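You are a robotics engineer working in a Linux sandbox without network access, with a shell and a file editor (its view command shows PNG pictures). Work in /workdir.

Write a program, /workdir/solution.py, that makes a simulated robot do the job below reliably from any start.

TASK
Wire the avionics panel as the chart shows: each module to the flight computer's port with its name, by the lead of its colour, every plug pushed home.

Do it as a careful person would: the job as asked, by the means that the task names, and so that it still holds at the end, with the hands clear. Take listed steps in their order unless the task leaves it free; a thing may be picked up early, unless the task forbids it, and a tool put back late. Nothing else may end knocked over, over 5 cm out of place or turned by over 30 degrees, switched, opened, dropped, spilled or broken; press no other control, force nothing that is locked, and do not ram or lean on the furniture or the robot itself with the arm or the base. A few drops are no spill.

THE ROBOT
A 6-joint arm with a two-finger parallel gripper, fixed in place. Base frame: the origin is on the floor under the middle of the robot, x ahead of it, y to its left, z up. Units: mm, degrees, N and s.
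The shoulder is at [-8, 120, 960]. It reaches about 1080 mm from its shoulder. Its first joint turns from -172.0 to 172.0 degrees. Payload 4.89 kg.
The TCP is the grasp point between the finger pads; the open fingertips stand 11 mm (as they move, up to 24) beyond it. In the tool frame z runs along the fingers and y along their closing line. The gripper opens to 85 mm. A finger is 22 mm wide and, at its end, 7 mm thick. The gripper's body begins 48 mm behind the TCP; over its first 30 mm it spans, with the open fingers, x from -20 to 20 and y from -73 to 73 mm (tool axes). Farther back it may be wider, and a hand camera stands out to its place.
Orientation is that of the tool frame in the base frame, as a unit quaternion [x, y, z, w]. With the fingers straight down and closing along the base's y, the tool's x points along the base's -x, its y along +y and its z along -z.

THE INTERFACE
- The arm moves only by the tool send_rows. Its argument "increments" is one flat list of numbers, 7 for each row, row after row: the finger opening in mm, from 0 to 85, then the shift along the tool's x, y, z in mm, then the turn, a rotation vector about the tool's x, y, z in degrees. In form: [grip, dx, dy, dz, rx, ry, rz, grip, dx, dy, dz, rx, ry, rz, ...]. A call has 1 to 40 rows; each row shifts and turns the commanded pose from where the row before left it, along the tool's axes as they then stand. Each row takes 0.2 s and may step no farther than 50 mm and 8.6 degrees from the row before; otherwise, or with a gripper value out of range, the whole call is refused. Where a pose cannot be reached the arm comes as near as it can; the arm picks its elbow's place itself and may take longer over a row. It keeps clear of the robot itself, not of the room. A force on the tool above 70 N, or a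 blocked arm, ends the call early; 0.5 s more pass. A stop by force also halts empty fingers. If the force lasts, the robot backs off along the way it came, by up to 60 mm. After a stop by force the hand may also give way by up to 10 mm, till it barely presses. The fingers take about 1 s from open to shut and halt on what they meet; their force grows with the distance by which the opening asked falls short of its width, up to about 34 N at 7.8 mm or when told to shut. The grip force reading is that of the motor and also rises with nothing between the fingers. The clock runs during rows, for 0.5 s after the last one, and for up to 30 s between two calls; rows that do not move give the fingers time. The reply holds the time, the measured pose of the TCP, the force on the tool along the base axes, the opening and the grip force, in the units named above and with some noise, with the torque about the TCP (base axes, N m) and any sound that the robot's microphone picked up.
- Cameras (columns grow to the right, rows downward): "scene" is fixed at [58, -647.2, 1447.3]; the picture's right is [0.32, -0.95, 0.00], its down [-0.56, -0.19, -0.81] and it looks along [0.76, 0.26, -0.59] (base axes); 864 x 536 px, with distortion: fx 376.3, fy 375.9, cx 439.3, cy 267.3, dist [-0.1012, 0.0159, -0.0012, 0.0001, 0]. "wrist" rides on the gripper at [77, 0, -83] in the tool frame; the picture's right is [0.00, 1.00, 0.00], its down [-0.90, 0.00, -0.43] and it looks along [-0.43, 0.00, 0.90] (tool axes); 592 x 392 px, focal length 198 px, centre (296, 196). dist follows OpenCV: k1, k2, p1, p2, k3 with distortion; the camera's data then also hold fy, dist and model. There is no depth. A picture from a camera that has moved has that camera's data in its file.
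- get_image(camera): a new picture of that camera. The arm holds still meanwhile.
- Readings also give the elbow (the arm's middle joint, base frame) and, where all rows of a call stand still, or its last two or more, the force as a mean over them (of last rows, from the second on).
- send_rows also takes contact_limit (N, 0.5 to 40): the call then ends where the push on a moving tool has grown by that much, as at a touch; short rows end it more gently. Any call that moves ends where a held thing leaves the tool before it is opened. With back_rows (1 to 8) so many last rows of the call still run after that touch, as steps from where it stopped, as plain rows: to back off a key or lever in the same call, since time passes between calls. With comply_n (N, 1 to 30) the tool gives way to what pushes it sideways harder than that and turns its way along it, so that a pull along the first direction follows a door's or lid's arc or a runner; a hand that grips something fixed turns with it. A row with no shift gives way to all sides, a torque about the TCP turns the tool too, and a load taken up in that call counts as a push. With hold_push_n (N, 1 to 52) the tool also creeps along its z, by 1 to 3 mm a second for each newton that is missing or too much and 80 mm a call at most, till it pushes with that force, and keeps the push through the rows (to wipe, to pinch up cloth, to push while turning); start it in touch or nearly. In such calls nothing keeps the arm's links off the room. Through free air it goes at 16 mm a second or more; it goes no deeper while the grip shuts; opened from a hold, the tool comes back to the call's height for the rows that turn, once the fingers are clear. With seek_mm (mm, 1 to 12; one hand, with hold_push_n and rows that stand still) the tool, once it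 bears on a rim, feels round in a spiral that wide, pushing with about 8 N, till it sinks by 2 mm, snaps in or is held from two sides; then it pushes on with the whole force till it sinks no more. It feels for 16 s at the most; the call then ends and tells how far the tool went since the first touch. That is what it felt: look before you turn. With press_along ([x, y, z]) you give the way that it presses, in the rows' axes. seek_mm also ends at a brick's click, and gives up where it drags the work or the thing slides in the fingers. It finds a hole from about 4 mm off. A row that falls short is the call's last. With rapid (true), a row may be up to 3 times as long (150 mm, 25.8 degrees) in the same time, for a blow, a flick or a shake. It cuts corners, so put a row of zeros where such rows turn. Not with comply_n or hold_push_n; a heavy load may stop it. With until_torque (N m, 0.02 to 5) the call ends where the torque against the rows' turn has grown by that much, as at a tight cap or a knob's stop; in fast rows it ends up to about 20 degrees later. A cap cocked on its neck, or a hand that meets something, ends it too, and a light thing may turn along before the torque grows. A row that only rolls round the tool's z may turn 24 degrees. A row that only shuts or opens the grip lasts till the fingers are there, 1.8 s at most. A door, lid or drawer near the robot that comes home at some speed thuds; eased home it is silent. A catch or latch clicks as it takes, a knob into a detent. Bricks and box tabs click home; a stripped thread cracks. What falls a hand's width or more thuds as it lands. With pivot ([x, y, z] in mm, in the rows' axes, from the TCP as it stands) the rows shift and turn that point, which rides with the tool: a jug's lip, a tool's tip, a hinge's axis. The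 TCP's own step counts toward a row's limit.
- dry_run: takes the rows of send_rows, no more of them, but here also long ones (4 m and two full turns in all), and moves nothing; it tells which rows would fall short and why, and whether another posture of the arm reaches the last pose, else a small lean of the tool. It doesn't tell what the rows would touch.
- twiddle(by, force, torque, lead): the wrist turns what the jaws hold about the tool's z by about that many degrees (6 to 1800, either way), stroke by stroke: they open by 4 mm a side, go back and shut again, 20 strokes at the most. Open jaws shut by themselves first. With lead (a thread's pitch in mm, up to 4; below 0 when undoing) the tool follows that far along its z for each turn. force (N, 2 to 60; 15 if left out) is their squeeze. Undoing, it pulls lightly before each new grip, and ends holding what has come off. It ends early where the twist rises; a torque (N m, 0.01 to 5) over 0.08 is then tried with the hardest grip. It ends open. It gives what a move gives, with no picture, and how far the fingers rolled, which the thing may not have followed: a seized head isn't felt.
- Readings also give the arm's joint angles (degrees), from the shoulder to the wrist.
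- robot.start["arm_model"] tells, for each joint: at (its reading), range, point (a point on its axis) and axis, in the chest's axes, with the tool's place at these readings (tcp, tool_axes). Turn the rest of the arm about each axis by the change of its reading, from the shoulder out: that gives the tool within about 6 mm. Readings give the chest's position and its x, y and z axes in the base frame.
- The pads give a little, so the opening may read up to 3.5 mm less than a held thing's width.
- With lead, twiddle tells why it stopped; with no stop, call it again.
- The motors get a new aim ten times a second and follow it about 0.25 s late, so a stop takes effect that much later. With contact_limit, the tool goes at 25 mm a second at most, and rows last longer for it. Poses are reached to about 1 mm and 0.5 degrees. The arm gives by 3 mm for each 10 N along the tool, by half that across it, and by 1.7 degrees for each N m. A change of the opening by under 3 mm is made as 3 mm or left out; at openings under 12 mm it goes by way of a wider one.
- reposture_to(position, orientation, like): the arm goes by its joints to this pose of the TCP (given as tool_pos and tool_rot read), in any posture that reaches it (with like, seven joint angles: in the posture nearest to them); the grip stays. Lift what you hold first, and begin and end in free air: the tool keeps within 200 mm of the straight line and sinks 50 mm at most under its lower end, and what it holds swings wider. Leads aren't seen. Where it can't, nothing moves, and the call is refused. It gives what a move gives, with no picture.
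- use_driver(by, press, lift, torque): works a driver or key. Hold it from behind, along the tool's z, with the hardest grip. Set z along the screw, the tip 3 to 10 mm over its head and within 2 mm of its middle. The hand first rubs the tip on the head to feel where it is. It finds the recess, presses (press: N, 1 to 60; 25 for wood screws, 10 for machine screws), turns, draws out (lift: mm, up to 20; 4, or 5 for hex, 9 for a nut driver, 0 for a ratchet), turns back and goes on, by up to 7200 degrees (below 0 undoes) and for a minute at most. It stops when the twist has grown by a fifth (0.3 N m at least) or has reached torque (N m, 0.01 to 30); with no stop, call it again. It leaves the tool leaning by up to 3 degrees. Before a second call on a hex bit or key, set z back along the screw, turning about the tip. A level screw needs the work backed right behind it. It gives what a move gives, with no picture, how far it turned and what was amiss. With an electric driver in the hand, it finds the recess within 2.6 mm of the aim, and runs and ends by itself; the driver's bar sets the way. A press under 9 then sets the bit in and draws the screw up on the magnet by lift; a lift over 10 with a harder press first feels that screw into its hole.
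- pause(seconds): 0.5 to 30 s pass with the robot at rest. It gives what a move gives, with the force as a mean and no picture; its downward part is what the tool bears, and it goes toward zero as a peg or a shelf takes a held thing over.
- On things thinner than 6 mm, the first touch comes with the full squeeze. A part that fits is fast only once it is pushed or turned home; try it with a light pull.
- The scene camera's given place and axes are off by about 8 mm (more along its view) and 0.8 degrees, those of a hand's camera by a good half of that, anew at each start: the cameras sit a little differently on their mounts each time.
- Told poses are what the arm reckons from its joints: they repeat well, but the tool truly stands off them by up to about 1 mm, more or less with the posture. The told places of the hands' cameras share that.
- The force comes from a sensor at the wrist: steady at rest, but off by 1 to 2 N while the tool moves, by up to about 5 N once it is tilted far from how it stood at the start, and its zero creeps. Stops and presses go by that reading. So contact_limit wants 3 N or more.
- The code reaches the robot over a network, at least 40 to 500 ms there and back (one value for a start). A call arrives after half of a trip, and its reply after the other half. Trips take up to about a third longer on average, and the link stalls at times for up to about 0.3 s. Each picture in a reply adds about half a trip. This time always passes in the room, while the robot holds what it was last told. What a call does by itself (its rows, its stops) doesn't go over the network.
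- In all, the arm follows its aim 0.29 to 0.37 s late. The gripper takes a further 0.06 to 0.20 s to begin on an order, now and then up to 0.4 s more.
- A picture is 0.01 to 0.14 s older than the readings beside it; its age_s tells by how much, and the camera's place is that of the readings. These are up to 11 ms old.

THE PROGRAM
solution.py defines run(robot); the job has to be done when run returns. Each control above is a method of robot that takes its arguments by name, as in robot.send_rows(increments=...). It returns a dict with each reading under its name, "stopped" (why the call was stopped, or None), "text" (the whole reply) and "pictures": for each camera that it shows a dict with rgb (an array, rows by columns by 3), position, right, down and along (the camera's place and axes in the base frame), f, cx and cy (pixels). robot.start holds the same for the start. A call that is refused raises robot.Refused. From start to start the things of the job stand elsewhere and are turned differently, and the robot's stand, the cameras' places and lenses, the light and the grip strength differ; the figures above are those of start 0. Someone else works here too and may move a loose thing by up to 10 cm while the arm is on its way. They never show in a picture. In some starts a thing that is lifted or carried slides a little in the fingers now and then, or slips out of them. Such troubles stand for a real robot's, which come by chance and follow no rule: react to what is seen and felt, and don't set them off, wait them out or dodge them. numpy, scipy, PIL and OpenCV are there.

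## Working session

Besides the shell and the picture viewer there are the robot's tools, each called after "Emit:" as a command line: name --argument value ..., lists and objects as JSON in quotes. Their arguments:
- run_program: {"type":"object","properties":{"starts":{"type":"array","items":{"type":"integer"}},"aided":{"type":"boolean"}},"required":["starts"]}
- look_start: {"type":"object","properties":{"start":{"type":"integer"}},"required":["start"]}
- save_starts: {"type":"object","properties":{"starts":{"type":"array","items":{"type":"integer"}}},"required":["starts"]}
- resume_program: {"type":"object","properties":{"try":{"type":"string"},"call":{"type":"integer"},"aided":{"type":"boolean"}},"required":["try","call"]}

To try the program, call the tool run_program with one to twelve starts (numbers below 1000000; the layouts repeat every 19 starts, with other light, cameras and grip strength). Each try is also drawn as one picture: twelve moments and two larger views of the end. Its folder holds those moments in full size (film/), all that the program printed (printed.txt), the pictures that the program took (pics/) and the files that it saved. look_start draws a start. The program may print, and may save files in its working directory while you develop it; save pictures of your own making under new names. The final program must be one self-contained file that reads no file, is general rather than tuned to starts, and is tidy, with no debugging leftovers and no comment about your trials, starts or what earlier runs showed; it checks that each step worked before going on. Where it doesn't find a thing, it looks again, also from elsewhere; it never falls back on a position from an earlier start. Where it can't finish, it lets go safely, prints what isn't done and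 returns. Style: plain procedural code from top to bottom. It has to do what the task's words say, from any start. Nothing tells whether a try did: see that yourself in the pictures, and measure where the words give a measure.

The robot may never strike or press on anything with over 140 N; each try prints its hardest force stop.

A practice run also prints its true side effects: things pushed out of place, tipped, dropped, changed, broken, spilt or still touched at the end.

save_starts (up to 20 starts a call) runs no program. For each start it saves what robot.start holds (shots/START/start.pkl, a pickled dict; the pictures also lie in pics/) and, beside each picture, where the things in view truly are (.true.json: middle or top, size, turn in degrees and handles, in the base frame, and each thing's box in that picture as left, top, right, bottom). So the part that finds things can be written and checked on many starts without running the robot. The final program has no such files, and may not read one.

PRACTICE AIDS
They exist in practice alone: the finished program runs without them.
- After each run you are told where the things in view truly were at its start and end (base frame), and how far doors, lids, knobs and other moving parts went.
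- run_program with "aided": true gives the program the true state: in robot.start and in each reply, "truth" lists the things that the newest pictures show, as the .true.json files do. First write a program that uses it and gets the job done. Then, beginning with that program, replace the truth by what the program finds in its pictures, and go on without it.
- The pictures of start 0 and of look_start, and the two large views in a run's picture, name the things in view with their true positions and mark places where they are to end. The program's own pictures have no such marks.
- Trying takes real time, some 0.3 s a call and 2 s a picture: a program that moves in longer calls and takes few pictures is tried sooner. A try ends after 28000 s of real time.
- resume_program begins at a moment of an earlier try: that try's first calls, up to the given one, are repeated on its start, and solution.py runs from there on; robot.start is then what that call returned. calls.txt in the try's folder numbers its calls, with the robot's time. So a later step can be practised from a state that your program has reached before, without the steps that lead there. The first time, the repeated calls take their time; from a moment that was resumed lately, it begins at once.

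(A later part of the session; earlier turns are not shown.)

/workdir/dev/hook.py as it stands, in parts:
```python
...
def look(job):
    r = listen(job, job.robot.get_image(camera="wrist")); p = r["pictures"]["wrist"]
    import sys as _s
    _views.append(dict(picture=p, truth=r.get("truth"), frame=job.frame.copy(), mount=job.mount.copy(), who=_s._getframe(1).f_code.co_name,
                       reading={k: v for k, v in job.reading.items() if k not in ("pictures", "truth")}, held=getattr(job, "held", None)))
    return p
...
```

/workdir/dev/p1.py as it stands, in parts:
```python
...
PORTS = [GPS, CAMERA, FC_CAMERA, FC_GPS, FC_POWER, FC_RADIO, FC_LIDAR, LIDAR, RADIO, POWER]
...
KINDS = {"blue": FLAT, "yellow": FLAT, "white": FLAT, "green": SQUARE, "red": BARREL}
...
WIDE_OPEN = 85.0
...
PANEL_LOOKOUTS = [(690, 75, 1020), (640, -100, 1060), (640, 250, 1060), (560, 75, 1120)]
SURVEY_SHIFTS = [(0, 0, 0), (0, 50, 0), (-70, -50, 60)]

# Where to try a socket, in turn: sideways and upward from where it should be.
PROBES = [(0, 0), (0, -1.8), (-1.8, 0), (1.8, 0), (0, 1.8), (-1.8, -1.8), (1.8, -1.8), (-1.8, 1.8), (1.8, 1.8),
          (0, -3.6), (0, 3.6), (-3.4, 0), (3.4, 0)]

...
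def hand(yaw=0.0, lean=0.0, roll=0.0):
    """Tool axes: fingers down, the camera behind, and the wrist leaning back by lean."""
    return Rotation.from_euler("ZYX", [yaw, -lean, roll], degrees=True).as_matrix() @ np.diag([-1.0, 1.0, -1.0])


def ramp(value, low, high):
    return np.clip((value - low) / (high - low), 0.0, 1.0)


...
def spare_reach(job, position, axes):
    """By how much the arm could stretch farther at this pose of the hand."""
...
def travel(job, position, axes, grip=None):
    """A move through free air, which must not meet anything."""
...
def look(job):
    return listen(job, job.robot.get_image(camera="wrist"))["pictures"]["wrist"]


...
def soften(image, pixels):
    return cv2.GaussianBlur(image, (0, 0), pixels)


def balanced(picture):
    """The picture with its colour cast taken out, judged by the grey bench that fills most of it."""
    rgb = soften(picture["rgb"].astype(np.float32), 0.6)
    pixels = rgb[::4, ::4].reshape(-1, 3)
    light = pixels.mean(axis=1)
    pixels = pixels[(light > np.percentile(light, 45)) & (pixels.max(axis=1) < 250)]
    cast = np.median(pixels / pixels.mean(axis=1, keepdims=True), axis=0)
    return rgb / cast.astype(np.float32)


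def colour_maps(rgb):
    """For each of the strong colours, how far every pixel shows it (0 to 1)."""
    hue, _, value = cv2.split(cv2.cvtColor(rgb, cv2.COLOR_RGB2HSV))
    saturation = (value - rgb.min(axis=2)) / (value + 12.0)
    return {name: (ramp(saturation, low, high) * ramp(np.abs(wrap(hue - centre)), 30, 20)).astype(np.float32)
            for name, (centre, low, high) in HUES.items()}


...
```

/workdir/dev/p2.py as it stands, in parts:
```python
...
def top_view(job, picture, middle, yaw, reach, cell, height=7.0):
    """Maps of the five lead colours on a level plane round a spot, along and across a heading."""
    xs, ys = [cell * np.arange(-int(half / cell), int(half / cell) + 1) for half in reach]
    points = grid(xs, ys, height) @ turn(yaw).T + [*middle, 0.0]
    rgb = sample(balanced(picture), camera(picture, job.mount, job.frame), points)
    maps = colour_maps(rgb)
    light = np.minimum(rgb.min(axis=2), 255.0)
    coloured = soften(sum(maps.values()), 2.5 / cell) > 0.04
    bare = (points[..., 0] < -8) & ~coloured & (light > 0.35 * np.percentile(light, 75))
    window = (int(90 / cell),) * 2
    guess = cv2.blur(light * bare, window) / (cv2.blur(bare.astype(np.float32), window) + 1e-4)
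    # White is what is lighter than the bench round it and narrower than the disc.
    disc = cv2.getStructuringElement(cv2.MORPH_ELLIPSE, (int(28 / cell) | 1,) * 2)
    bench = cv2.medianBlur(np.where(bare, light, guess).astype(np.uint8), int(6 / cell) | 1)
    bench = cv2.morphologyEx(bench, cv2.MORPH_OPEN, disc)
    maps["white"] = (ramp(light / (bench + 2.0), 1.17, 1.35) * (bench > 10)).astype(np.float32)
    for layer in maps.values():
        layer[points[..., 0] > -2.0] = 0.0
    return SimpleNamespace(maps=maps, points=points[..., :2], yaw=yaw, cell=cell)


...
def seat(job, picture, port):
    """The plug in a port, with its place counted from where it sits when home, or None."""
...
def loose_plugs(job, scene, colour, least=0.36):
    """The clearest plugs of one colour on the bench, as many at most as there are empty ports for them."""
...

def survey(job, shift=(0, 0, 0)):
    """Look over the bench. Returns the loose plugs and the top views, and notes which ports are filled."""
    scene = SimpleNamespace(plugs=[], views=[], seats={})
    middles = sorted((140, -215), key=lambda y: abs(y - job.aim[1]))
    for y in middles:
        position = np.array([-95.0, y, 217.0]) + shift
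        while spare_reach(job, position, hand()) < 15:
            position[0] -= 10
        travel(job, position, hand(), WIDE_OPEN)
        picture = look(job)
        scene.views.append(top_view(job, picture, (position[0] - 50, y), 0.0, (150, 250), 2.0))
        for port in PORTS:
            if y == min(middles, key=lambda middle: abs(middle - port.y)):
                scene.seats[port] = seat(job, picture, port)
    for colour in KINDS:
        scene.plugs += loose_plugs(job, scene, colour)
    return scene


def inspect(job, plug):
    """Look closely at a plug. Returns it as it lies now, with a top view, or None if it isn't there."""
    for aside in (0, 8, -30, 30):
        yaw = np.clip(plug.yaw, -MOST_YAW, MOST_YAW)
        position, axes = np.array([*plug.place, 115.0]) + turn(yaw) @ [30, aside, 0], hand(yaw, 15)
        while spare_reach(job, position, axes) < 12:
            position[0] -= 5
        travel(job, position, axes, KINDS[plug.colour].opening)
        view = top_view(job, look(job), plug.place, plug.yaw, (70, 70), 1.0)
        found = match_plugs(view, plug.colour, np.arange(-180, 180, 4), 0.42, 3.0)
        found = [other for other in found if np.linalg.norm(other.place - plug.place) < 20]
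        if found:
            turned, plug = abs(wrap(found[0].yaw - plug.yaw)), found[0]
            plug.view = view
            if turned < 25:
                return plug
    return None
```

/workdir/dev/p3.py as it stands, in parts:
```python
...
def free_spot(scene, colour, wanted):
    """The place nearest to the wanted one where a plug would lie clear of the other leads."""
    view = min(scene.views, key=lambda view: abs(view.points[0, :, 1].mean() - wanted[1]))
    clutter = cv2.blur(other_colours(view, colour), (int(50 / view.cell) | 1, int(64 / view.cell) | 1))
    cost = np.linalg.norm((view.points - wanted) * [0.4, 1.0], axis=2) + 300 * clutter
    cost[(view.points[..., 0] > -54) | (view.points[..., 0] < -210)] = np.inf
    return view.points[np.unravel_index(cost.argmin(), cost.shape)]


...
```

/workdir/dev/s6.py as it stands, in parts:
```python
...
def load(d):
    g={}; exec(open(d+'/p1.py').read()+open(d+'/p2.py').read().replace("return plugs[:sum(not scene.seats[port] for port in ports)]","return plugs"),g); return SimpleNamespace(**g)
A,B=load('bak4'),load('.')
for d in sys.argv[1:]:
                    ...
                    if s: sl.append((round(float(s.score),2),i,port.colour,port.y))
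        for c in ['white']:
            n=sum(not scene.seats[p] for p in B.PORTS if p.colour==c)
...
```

View /tmp/m1.png

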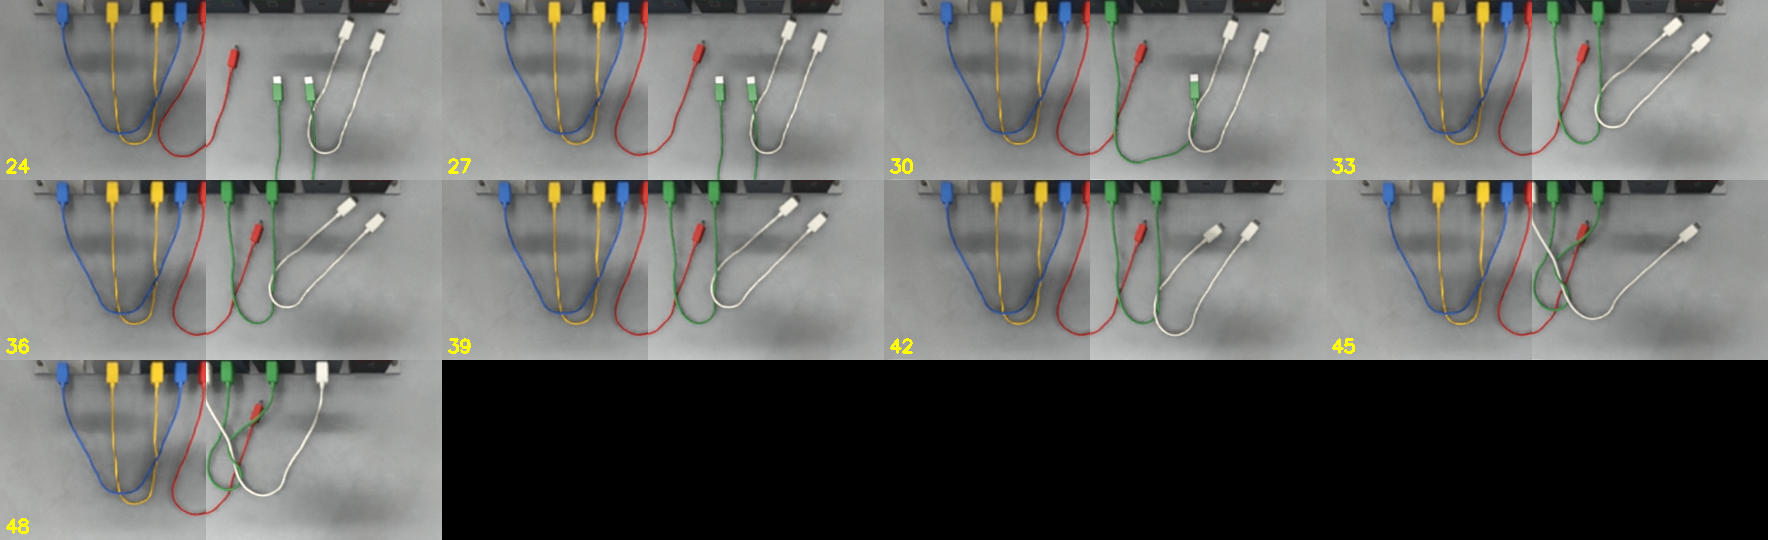

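Emit:
run_program --starts '[60]'

```text
start 60: the program ran to its end; ended at 571 s after 299 calls; force stops 0; side effects: none; picture: runs/030_start60/film.png
truly, at the start (base frame, mm): blue lead middle [635.0, 353.0, 743.0]; blue plug middle [763.0, 340.0, 745.0], turned -109.0 degrees; blue plug middle [745.0, 287.0, 745.0], turned -109.0 degrees; yellow lead middle [717.0, 253.0, 743.0]; yellow plug middle [847.0, 266.0, 745.0], turned -103.0 degrees; yellow plug middle [835.0, 211.0, 745.0], turned -103.0 degrees; green lead middle [674.0, -137.0, 743.0]; green plug middle [793.0, -98.0, 746.0], turned -76.0 degrees; green plug middle [806.0, -152.0, 746.0], turned -76.0 degrees; white lead middle [596.0, -203.0, 742.0]; white plug middle [720.0, -169.0, 745.0], turned -87.0 degrees; white plug middle [723.0, -225.0, 745.0], turned -87.0 degrees; red lead middle [689.0, 63.0, 743.0]; red plug middle [824.0, 62.0, 746.0], turned -109.0 degrees; red plug middle [796.0, -19.0, 746.0], turned -109.0 degrees
truly, at the end (base frame, mm): blue lead middle [752.0, 213.0, 760.0]; blue plug middle [869.0, 304.0, 774.0], turned -90.0 degrees; blue plug middle [870.0, 124.0, 774.0], turned -90.0 degrees; yellow lead middle [747.0, 190.0, 757.0]; yellow plug middle [869.0, 228.0, 774.0], turned -90.0 degrees; yellow plug middle [870.0, 160.0, 774.0], turned -90.0 degrees; green lead middle [747.0, -9.0, 756.0]; green plug middle [872.0, 16.0, 774.0], turned -90.0 degrees; green plug middle [872.0, -52.0, 774.0], turned -90.0 degrees; white lead middle [596.0, -203.0, 742.0]; white plug middle [720.0, -169.0, 745.0], turned -87.0 degrees; white plug middle [723.0, -225.0, 745.0], turned -87.0 degrees; red lead middle [765.0, -57.0, 759.0];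 red plug middle [870.0, 88.0, 774.0], turned -90.0 degrees; red plug middle [870.0, -204.0, 774.0], turned -90.0 degrees; wiring chart middle [1115.0, 117.0, 873.0], turned -86.0 degrees
  return _methods._mean(a, axis=axis, dtype=dtype,
  ret = um.true_divide(
solution.py:417: RuntimeWarning: invalid value encountered in cast
  bench = cv2.medianBlur(np.where(bare, light, guess).astype(np.uint8), int(6 / cell) | 1)
Not done: the white lead is not known to be home in the computer's RADIO port.
Not done: the green lead is not known to be home in the computer's LIDAR port.
Not done: the green lead is not known to be home in the LIDAR module.
Not done: the white lead is not known to be home in the RADIO module.
Not done: the red lead is not known to be home in the POWER module.
real 582 cpu 69
```

```bash
cd /workdir/dev && python3 lg.py ../runs/030_start60 | cut -c1-200; python3 - <<'P'
import pickle,cv2,numpy as np
V=pickle.load(open('../runs/030_start60/out.pkl','rb'))
print([(i,v['who'][:4],int(np.median(v['picture']['rgb'].min(2)))) for i,v in enumerate(V)])
st=pickle.load(open('../shots/60/start.pkl','rb'))
ims=[V[i]['picture']['rgb'][...,::-1] for i in (0,8,9,10,29,32,35,36)]+[cv2.resize(st['pictures']['scene']['rgb'][200:430,130:477,::-1],(592,392),interpolation=cv2.INTER_CUBIC)]
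cv2.imwrite('/tmp/m1.png',np.vstack([np.hstack(ims[i:i+3]) for i in (0,3,6)]))
P
```

```text
# ../runs/030_start60
panel 36 [880.6,85.4,736.0,1.0] frame [878.3,87.6,739.1,-0.1] [-1.7,0.1,-3.5,-0.2,0.4,0.1,-0.2]
== red 0  [-59.0,-24.0] -20 t 30.7 [v11]  w12.7 z2.1 p3.4>5.5 home 9.8 T d 0.2
== yellow 72  [-51.0,124.0] -10 t 77.4 [v14]  w17.2 z1.8 p2.3>4.7 home 8.9 T d 0.3
== yellow 140  [-37.0,176.0] 0 t 125.5 [v17]  w17.2 z1.8 p2.3>4.8 home 9.0 T d 0.4
== blue 36  [-141.0,198.0] -20 t 172.8 [v20]  w17.2 z1.8 p1.7>4.5 home 9.0 T d 0.5
== blue 216  [-113.0,246.0] 50 t 226.3 [v23]  w16.8 z2.1 p1.2>5.1 home 9.0 T d 0.4
== green -72  [-91.0,-187.0] 20 t 276.2 [v26]  w16.0 z1.9 p2.7>10.9 home 13.2 T d 0.4
== green -140  [-75.0,-241.0] -30 t 327.1 [v29]  w16.0 z2.0 p2.9>9.5 home 13.2 T d 0.4
== red -292  [-89.0,-104.0] -20 t 378.3 [v32] approach [3.4,9.4,0.0] T T w12.7 z2.2 p3.4>5.4 home 9.3 T d 0.4
== blind [-216,-36] t 433.6 [v35]
== blind [-36,-216] t 443.2 [v37]
seats 8 [(-72, [-2.0, -3.8], -6.0)] P216:0.2 P140:0.2 P72:0.2 P36:0.3 P0:0.2 P-72:0.3 P-140:0.1 P-292:0.0
seats 5 []
[(0, 'find', 242), (1, 'find', 226), (2, 'view', 192), (3, 'view', 208), (4, 'view', 174), (5, 'view', 201), (6, 'view', 164), (7, 'view', 185), (8, 'view', 188), (9, 'surv', 254), (10, 'surv', 252), (11, 'insp', 207), (12, 'surv', 244), (13, 'surv', 254), (14, 'insp', 203), (15, 'surv', 248), (16, 'surv', 237), (17, 'insp', 212), (18, 'surv', 226), (19, 'surv', 251), (20, 'insp', 213), (21, 'surv', 220), (22, 'surv', 251), (23, 'insp', 215), (24, 'surv', 237), (25, 'surv', 253), (26, 'insp', 234), (27, 'surv', 235), (28, 'surv', 232), (29, 'insp', 246), (30, 'surv', 254), (31, 'surv', 238), (32, 'insp', 219), (33, 'surv', 244), (34, 'surv', 242), (35, 'surv', 221), (36, 'surv', 252), (37, 'surv', 251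), (38, 'surv', 248), (39, 'surv', 253), (40, 'surv', 239)]
```

View /tmp/m1.png

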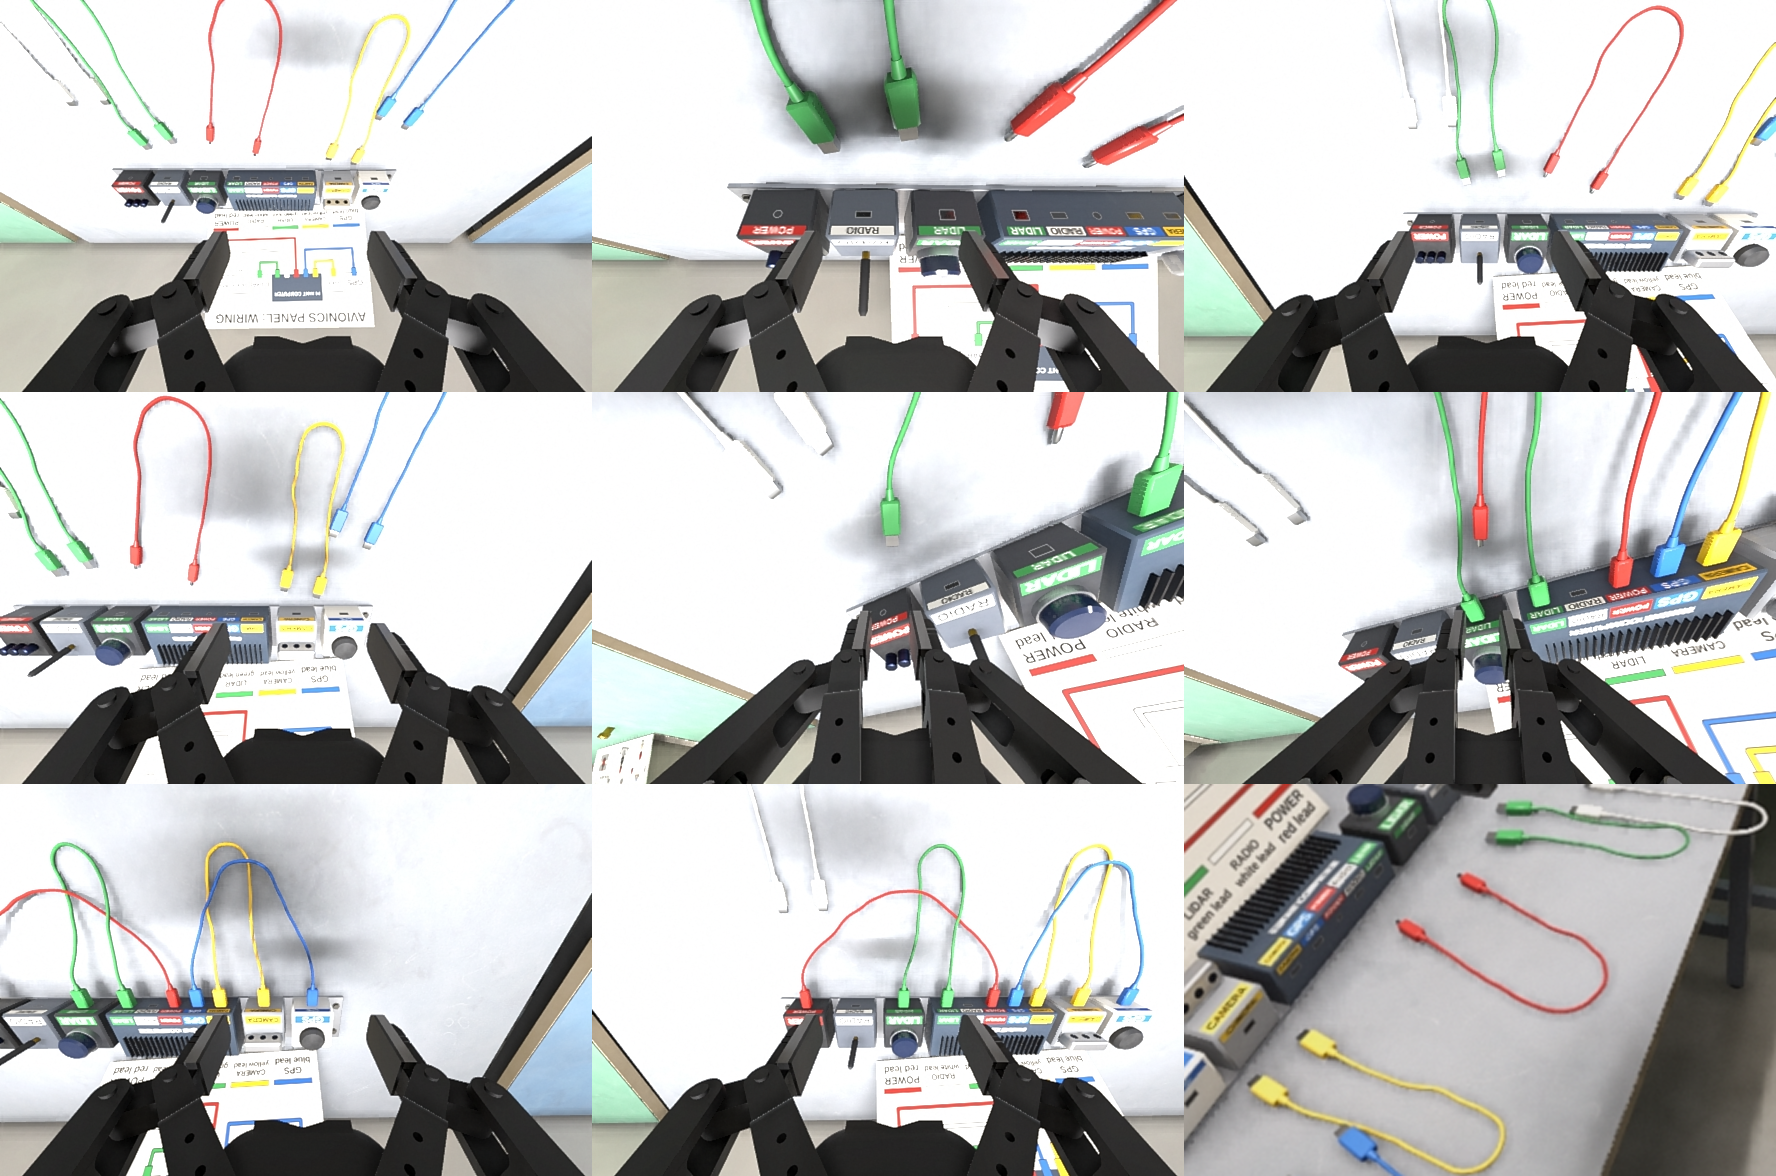

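```bash
cd /workdir/dev && python3 - <<'P'
import pickle,cv2,numpy as np,glob
R={}
for d in sorted(glob.glob('../runs/0[123]*')):
    try: V=pickle.load(open(d+'/out.pkl','rb'))
    except: continue
    S=[v for v in V if v.get('who')=='survey']
    if S: R[int(d.split('start')[1])]=int(np.mean([np.percentile(v['picture']['rgb'][:200,100:500].min(2),75) for v in S[:2]]))
print(sorted(R.values()))
Q={}
for d in glob.glob('../shots/*'):
    st=pickle.load(open(d+'/start.pkl','rb'))
    Q[int(d.split('/')[-1])]=(int(np.percentile(st['pictures']['wrist']['rgb'].mean(2),95)),int(np.percentile(st['pictures']['wrist']['rgb'].mean(2),50)),int(np.percentile(st['pictures']['scene']['rgb'][250:420,200:500].mean(2),75)))
print(len(Q)); print(sorted((v,k) for k,v in Q.items())[-12:]); print(sorted((v,k) for k,v in Q.items())[:6]); print(sorted(v[2] for v in Q.values())[-8:],sorted(v[2] for v in Q.values())[:8])
print([(k,R[k],Q[k]) for k in R if k in Q])
P
```

```text
[111, 116, 117, 118, 119, 119, 122, 124, 127, 128, 128, 129, 129, 129, 130, 130, 131, 135, 136, 137, 139, 140, 140, 145, 145, 146, 147, 147, 148, 149, 150, 152, 161, 167, 169, 169, 176, 255]
119
[((193, 147, 158), 2008), ((194, 138, 110), 420), ((195, 127, 193), 2017), ((196, 118, 192), 3009), ((197, 141, 169), 406), ((200, 150, 165), 2007), ((200, 156, 162), 1003), ((202, 135, 136), 405), ((206, 158, 189), 3019), ((209, 143, 130), 2016), ((218, 167, 180), 1008), ((255, 217, 198), 60)]
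[((128, 92, 149), 410), ((130, 82, 126), 3010), ((132, 97, 88), 2018), ((133, 98, 122), 2004), ((135, 108, 138), 414), ((137, 105, 143), 402)]
[180, 188, 188, 189, 192, 193, 198, 207] [75, 86, 88, 89, 93, 95, 103, 105]
[(60, 255, (255, 217, 198))]
```

```bash
cd /workdir/dev && python3 - <<'P'
s=open('p1.py').read()
old=s[s.index('def balanced('):s.index('def colour_maps')]
new='''def balanced(picture):
    """The picture with its colour cast taken out, judged by the grey bench that fills most of it."""
    rgb = soften(picture["rgb"].astype(np.float32), 0.6)
    pixels = rgb[::4, ::4].reshape(-1, 3) + 1.0
    light = pixels.mean(axis=1)
    pixels = pixels[light >= np.percentile(light, 45)]
    cast = np.median(pixels / pixels.mean(axis=1, keepdims=True), axis=0)
    return np.minimum(rgb * (cast.max() / cast), 255.0)


'''
s=s.replace(old,new)
s=s.replace('''SURVEY_SHIFTS = [(0, 0, 0), (0, 50, 0), (-70, -50, 60)]
''','''SURVEY_SHIFTS = [(0, 0, 0), (0, 50, 0), (-70, -50, 60)]

# In a washed-out picture a white lead shows only in the hand's shadow. From these places that covers its side.
SHADOW_LOOKOUTS = [(x, y, 115) for y in (-36, -126, -216, -306, -396) for x in (-35, -145)]
''')
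open('p1.py','w').write(s)

s=open('p2.py').read()
s=s.replace("light = np.minimum(rgb.min(axis=2), 255.0)","light = rgb.min(axis=2)")
old='''    bench = cv2.morphologyEx(bench, cv2.MORPH_OPEN, disc)
    maps["white"] = (ramp(light / (bench + 2.0), 1.17, 1.35) * (bench > 10)).astype(np.float32)
'''
new='''    bench = cv2.morphologyEx(bench, cv2.MORPH_OPEN, disc).astype(np.float32)
    contrast = np.minimum(0.35 * bench + 3.0, np.maximum(250.0 - bench, 12.0))
    maps["white"] = ramp((light - bench) / contrast, 0.5, 1.0) * (bench > 10)
'''
assert old in s
s=s.replace(old,new)
s=s.replace("yaw=yaw, cell=cell)","yaw=yaw, cell=cell, glare=(bench > 232).mean())")
old=s[s.index('def survey('):s.index('def inspect(')]
new='''def add_view(job, scene, position, reach):
    """Look down on the bench from one place, and note the filled ports nearby."""
    position = np.array(position, float)
    while spare_reach(job, position, hand()) < 15:
        position[0] -= 10
    travel(job, position, hand(), WIDE_OPEN)
    picture = look(job)
    scene.views.append(top_view(job, picture, position[:2] - [50, 0], 0.0, (150, reach), 2.0))
    for port in PORTS:
        if abs(port.y - position[1]) < 0.85 * reach and position[0] > -position[2]:
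            scene.seats[port] = scene.seats[port] or seat(job, picture, port)


def survey(job, shift):
    """Look over the bench. Returns the top views, the loose plugs, and the plug or None in each port."""
    scene = SimpleNamespace(views=[], plugs=[], seats=dict.fromkeys(PORTS))
    for y in sorted((140, -215), key=lambda y: abs(y - job.aim[1])):
        add_view(job, scene, np.add((-95, y, 217), shift), 250)
    if max(view.glare for view in scene.views) > 0.15:
        for position in SHADOW_LOOKOUTS:
            add_view(job, scene, position, 100)
    for colour in KINDS:
        scene.plugs += loose_plugs(job, scene, colour)
    return scene


'''
s=s.replace(old,new)
open('p2.py','w').write(s)
s=open('p3.py').read()
s=s.replace("view = min(scene.views, key","view = min(scene.views[:2], key")
open('p3.py','w').write(s)
s=open('hook.py').read()
s=s.replace('who=_s._getframe(1).f_code.co_name,','who=(lambda n: n if n != "add_view" else "survey" if job.aim[2] > 150 else "shadow")(_s._getframe(1).f_code.co_name),')
open('hook.py','w').write(s)
P
sed -i "s/load('bak4')/load('bak5')/" s6.py s3.py; sed -i "s/for c in \['white'\]/for c in B.KINDS/" s6.py
(python3 s6.py ../runs/029_start1{00,03,06,15} ../runs/030* > /tmp/a.txt &  python3 s6.py ../runs/026_start{81,86,87,88} ../runs/025_start77 > /tmp/b.txt; wait); cat /tmp/a.txt /tmp/b.txt | cut -c1-230;  (python3 s3.py ../runs/029_start* > /tmp/a.txt &  python3 s3.py ../runs/026_* > /tmp/b.txt; wait); cat /tmp/a.txt /tmp/b.txt | grep -v "None None"; sh mk.sh dbg
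```

```text
029_start100 low [(0.65, 27, 'white', [-137.0, -173.0], -10.0)] high [(0.45, 27, 'red', [-208.0, -72.0], 170.0)] seat low [(0.75, 28, 'blue', 36), (0.75, 36, 'blue', 36)]
029_start103 low [(0.71, 9, 'white', [-77.0, -329.0], 20.0)] high [(0.37, 27, 'red', [-157.0, -86.0], 170.0)] seat low [(0.74, 37, 'green', -72), (0.75, 39, 'green', -72)]
029_start106 low [(0.73, 9, 'red', [-23.0, 4.0], -30.0)] high [(0.42, 18, 'yellow', [-235.0, 30.0], 140.0)] seat low [(0.73, 31, 'blue', 36), (0.73, 45, 'blue', 36)]
029_start115 low [(0.49, 27, 'green', [-117.0, -125.0], -10.0)] high [(0.51, 21, 'red', [-121.0, -121.0], 0.0)] seat low [(0.73, 51, 'green', -72), (0.74, 45, 'green', -72)]
  seat differs 30 computer's LIDAR port namespace(colour='green', place=array([-2., -3.]), score=np.float32(0.738193), yaw=np.float64(-4.0)) None
  seat differs 30 LIDAR module namespace(colour='green', place=array([-2.  , -2.25]), score=np.float32(0.7884869), yaw=np.float64(-4.0)) None
  seat differs 39 computer's LIDAR port namespace(colour='green', place=array([-2. , -4.5]), score=np.float32(0.6771914), yaw=np.float64(-6.0)) None
  seat differs 39 LIDAR module namespace(colour='green', place=array([-2., -3.]), score=np.float32(0.71552193), yaw=np.float64(-4.0)) None
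  seat differs 39 POWER module namespace(colour='red', place=array([-0.5 , -0.75]), score=np.float32(0.5992048), yaw=np.float64(-2.0)) None
030_start60 low [(0.36, 9, 'blue', [-140.0, 198.0], -20.0)] high [(0.63, 15, 'white', [-160.0, -257.0], 0.0)] seat low [(0.48, 38, 'yellow', 72), (0.52, 38, 'yellow', 140)]
026_start81 low [(0.66, 27, 'white', [-138.0, -173.0], -10.0)] high [(0.43, 18, 'red', [-200.0, -3.0], -180.0)] seat low [(0.73, 24, 'blue', 36), (0.73, 28, 'blue', 36)]
026_start86 low [(0.68, 30, 'white', [-189.0, -273.0], -70.0)] high [(0.34, 36, 'white', [-119.0, -52.0], 170.0)] seat low [(0.73, 21, 'red', 0), (0.73, 24, 'red', 0)]
026_start87 low [(0.75, 27, 'red', [-60.0, -73.0], -10.0)] high [(0.42, 18, 'blue', [-233.0, 23.0], 150.0)] seat low [(0.74, 37, 'green', -72), (0.74, 39, 'green', -72)]
026_start88 low [(0.69, 9, 'red', [-137.0, -30.0], 30.0)] high [(0.37, 9, 'yellow', [-141.0, -20.0], -150.0)] seat low [(0.75, 43, 'white', -36), (0.76, 27, 'blue', 36)]
025_start77 low [(0.42, 27, 'green', [-117.0, -125.0], -10.0)] high [(0.53, 12, 'red', [-119.0, -121.0], 0.0)] seat low [(0.65, 70, 'green', -72), (0.66, 72, 'green', -72)]
[0. 0. 0.] [0. 0. 0.]
[ 9.25925926e-03 -7.36662074e-18  3.70370370e-02] [9.57785225e-02 7.62009175e-17 3.83114090e-01]
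numpy/_core/fromnumeric.py:3860: RuntimeWarning: Mean of empty slice.
  return _methods._mean(a, axis=axis, dtype=dtype,
numpy/_core/_methods.py:136: RuntimeWarning: invalid value encountered in divide
  ret = um.true_divide(
<string>:417: RuntimeWarning: invalid value encountered in cast
```

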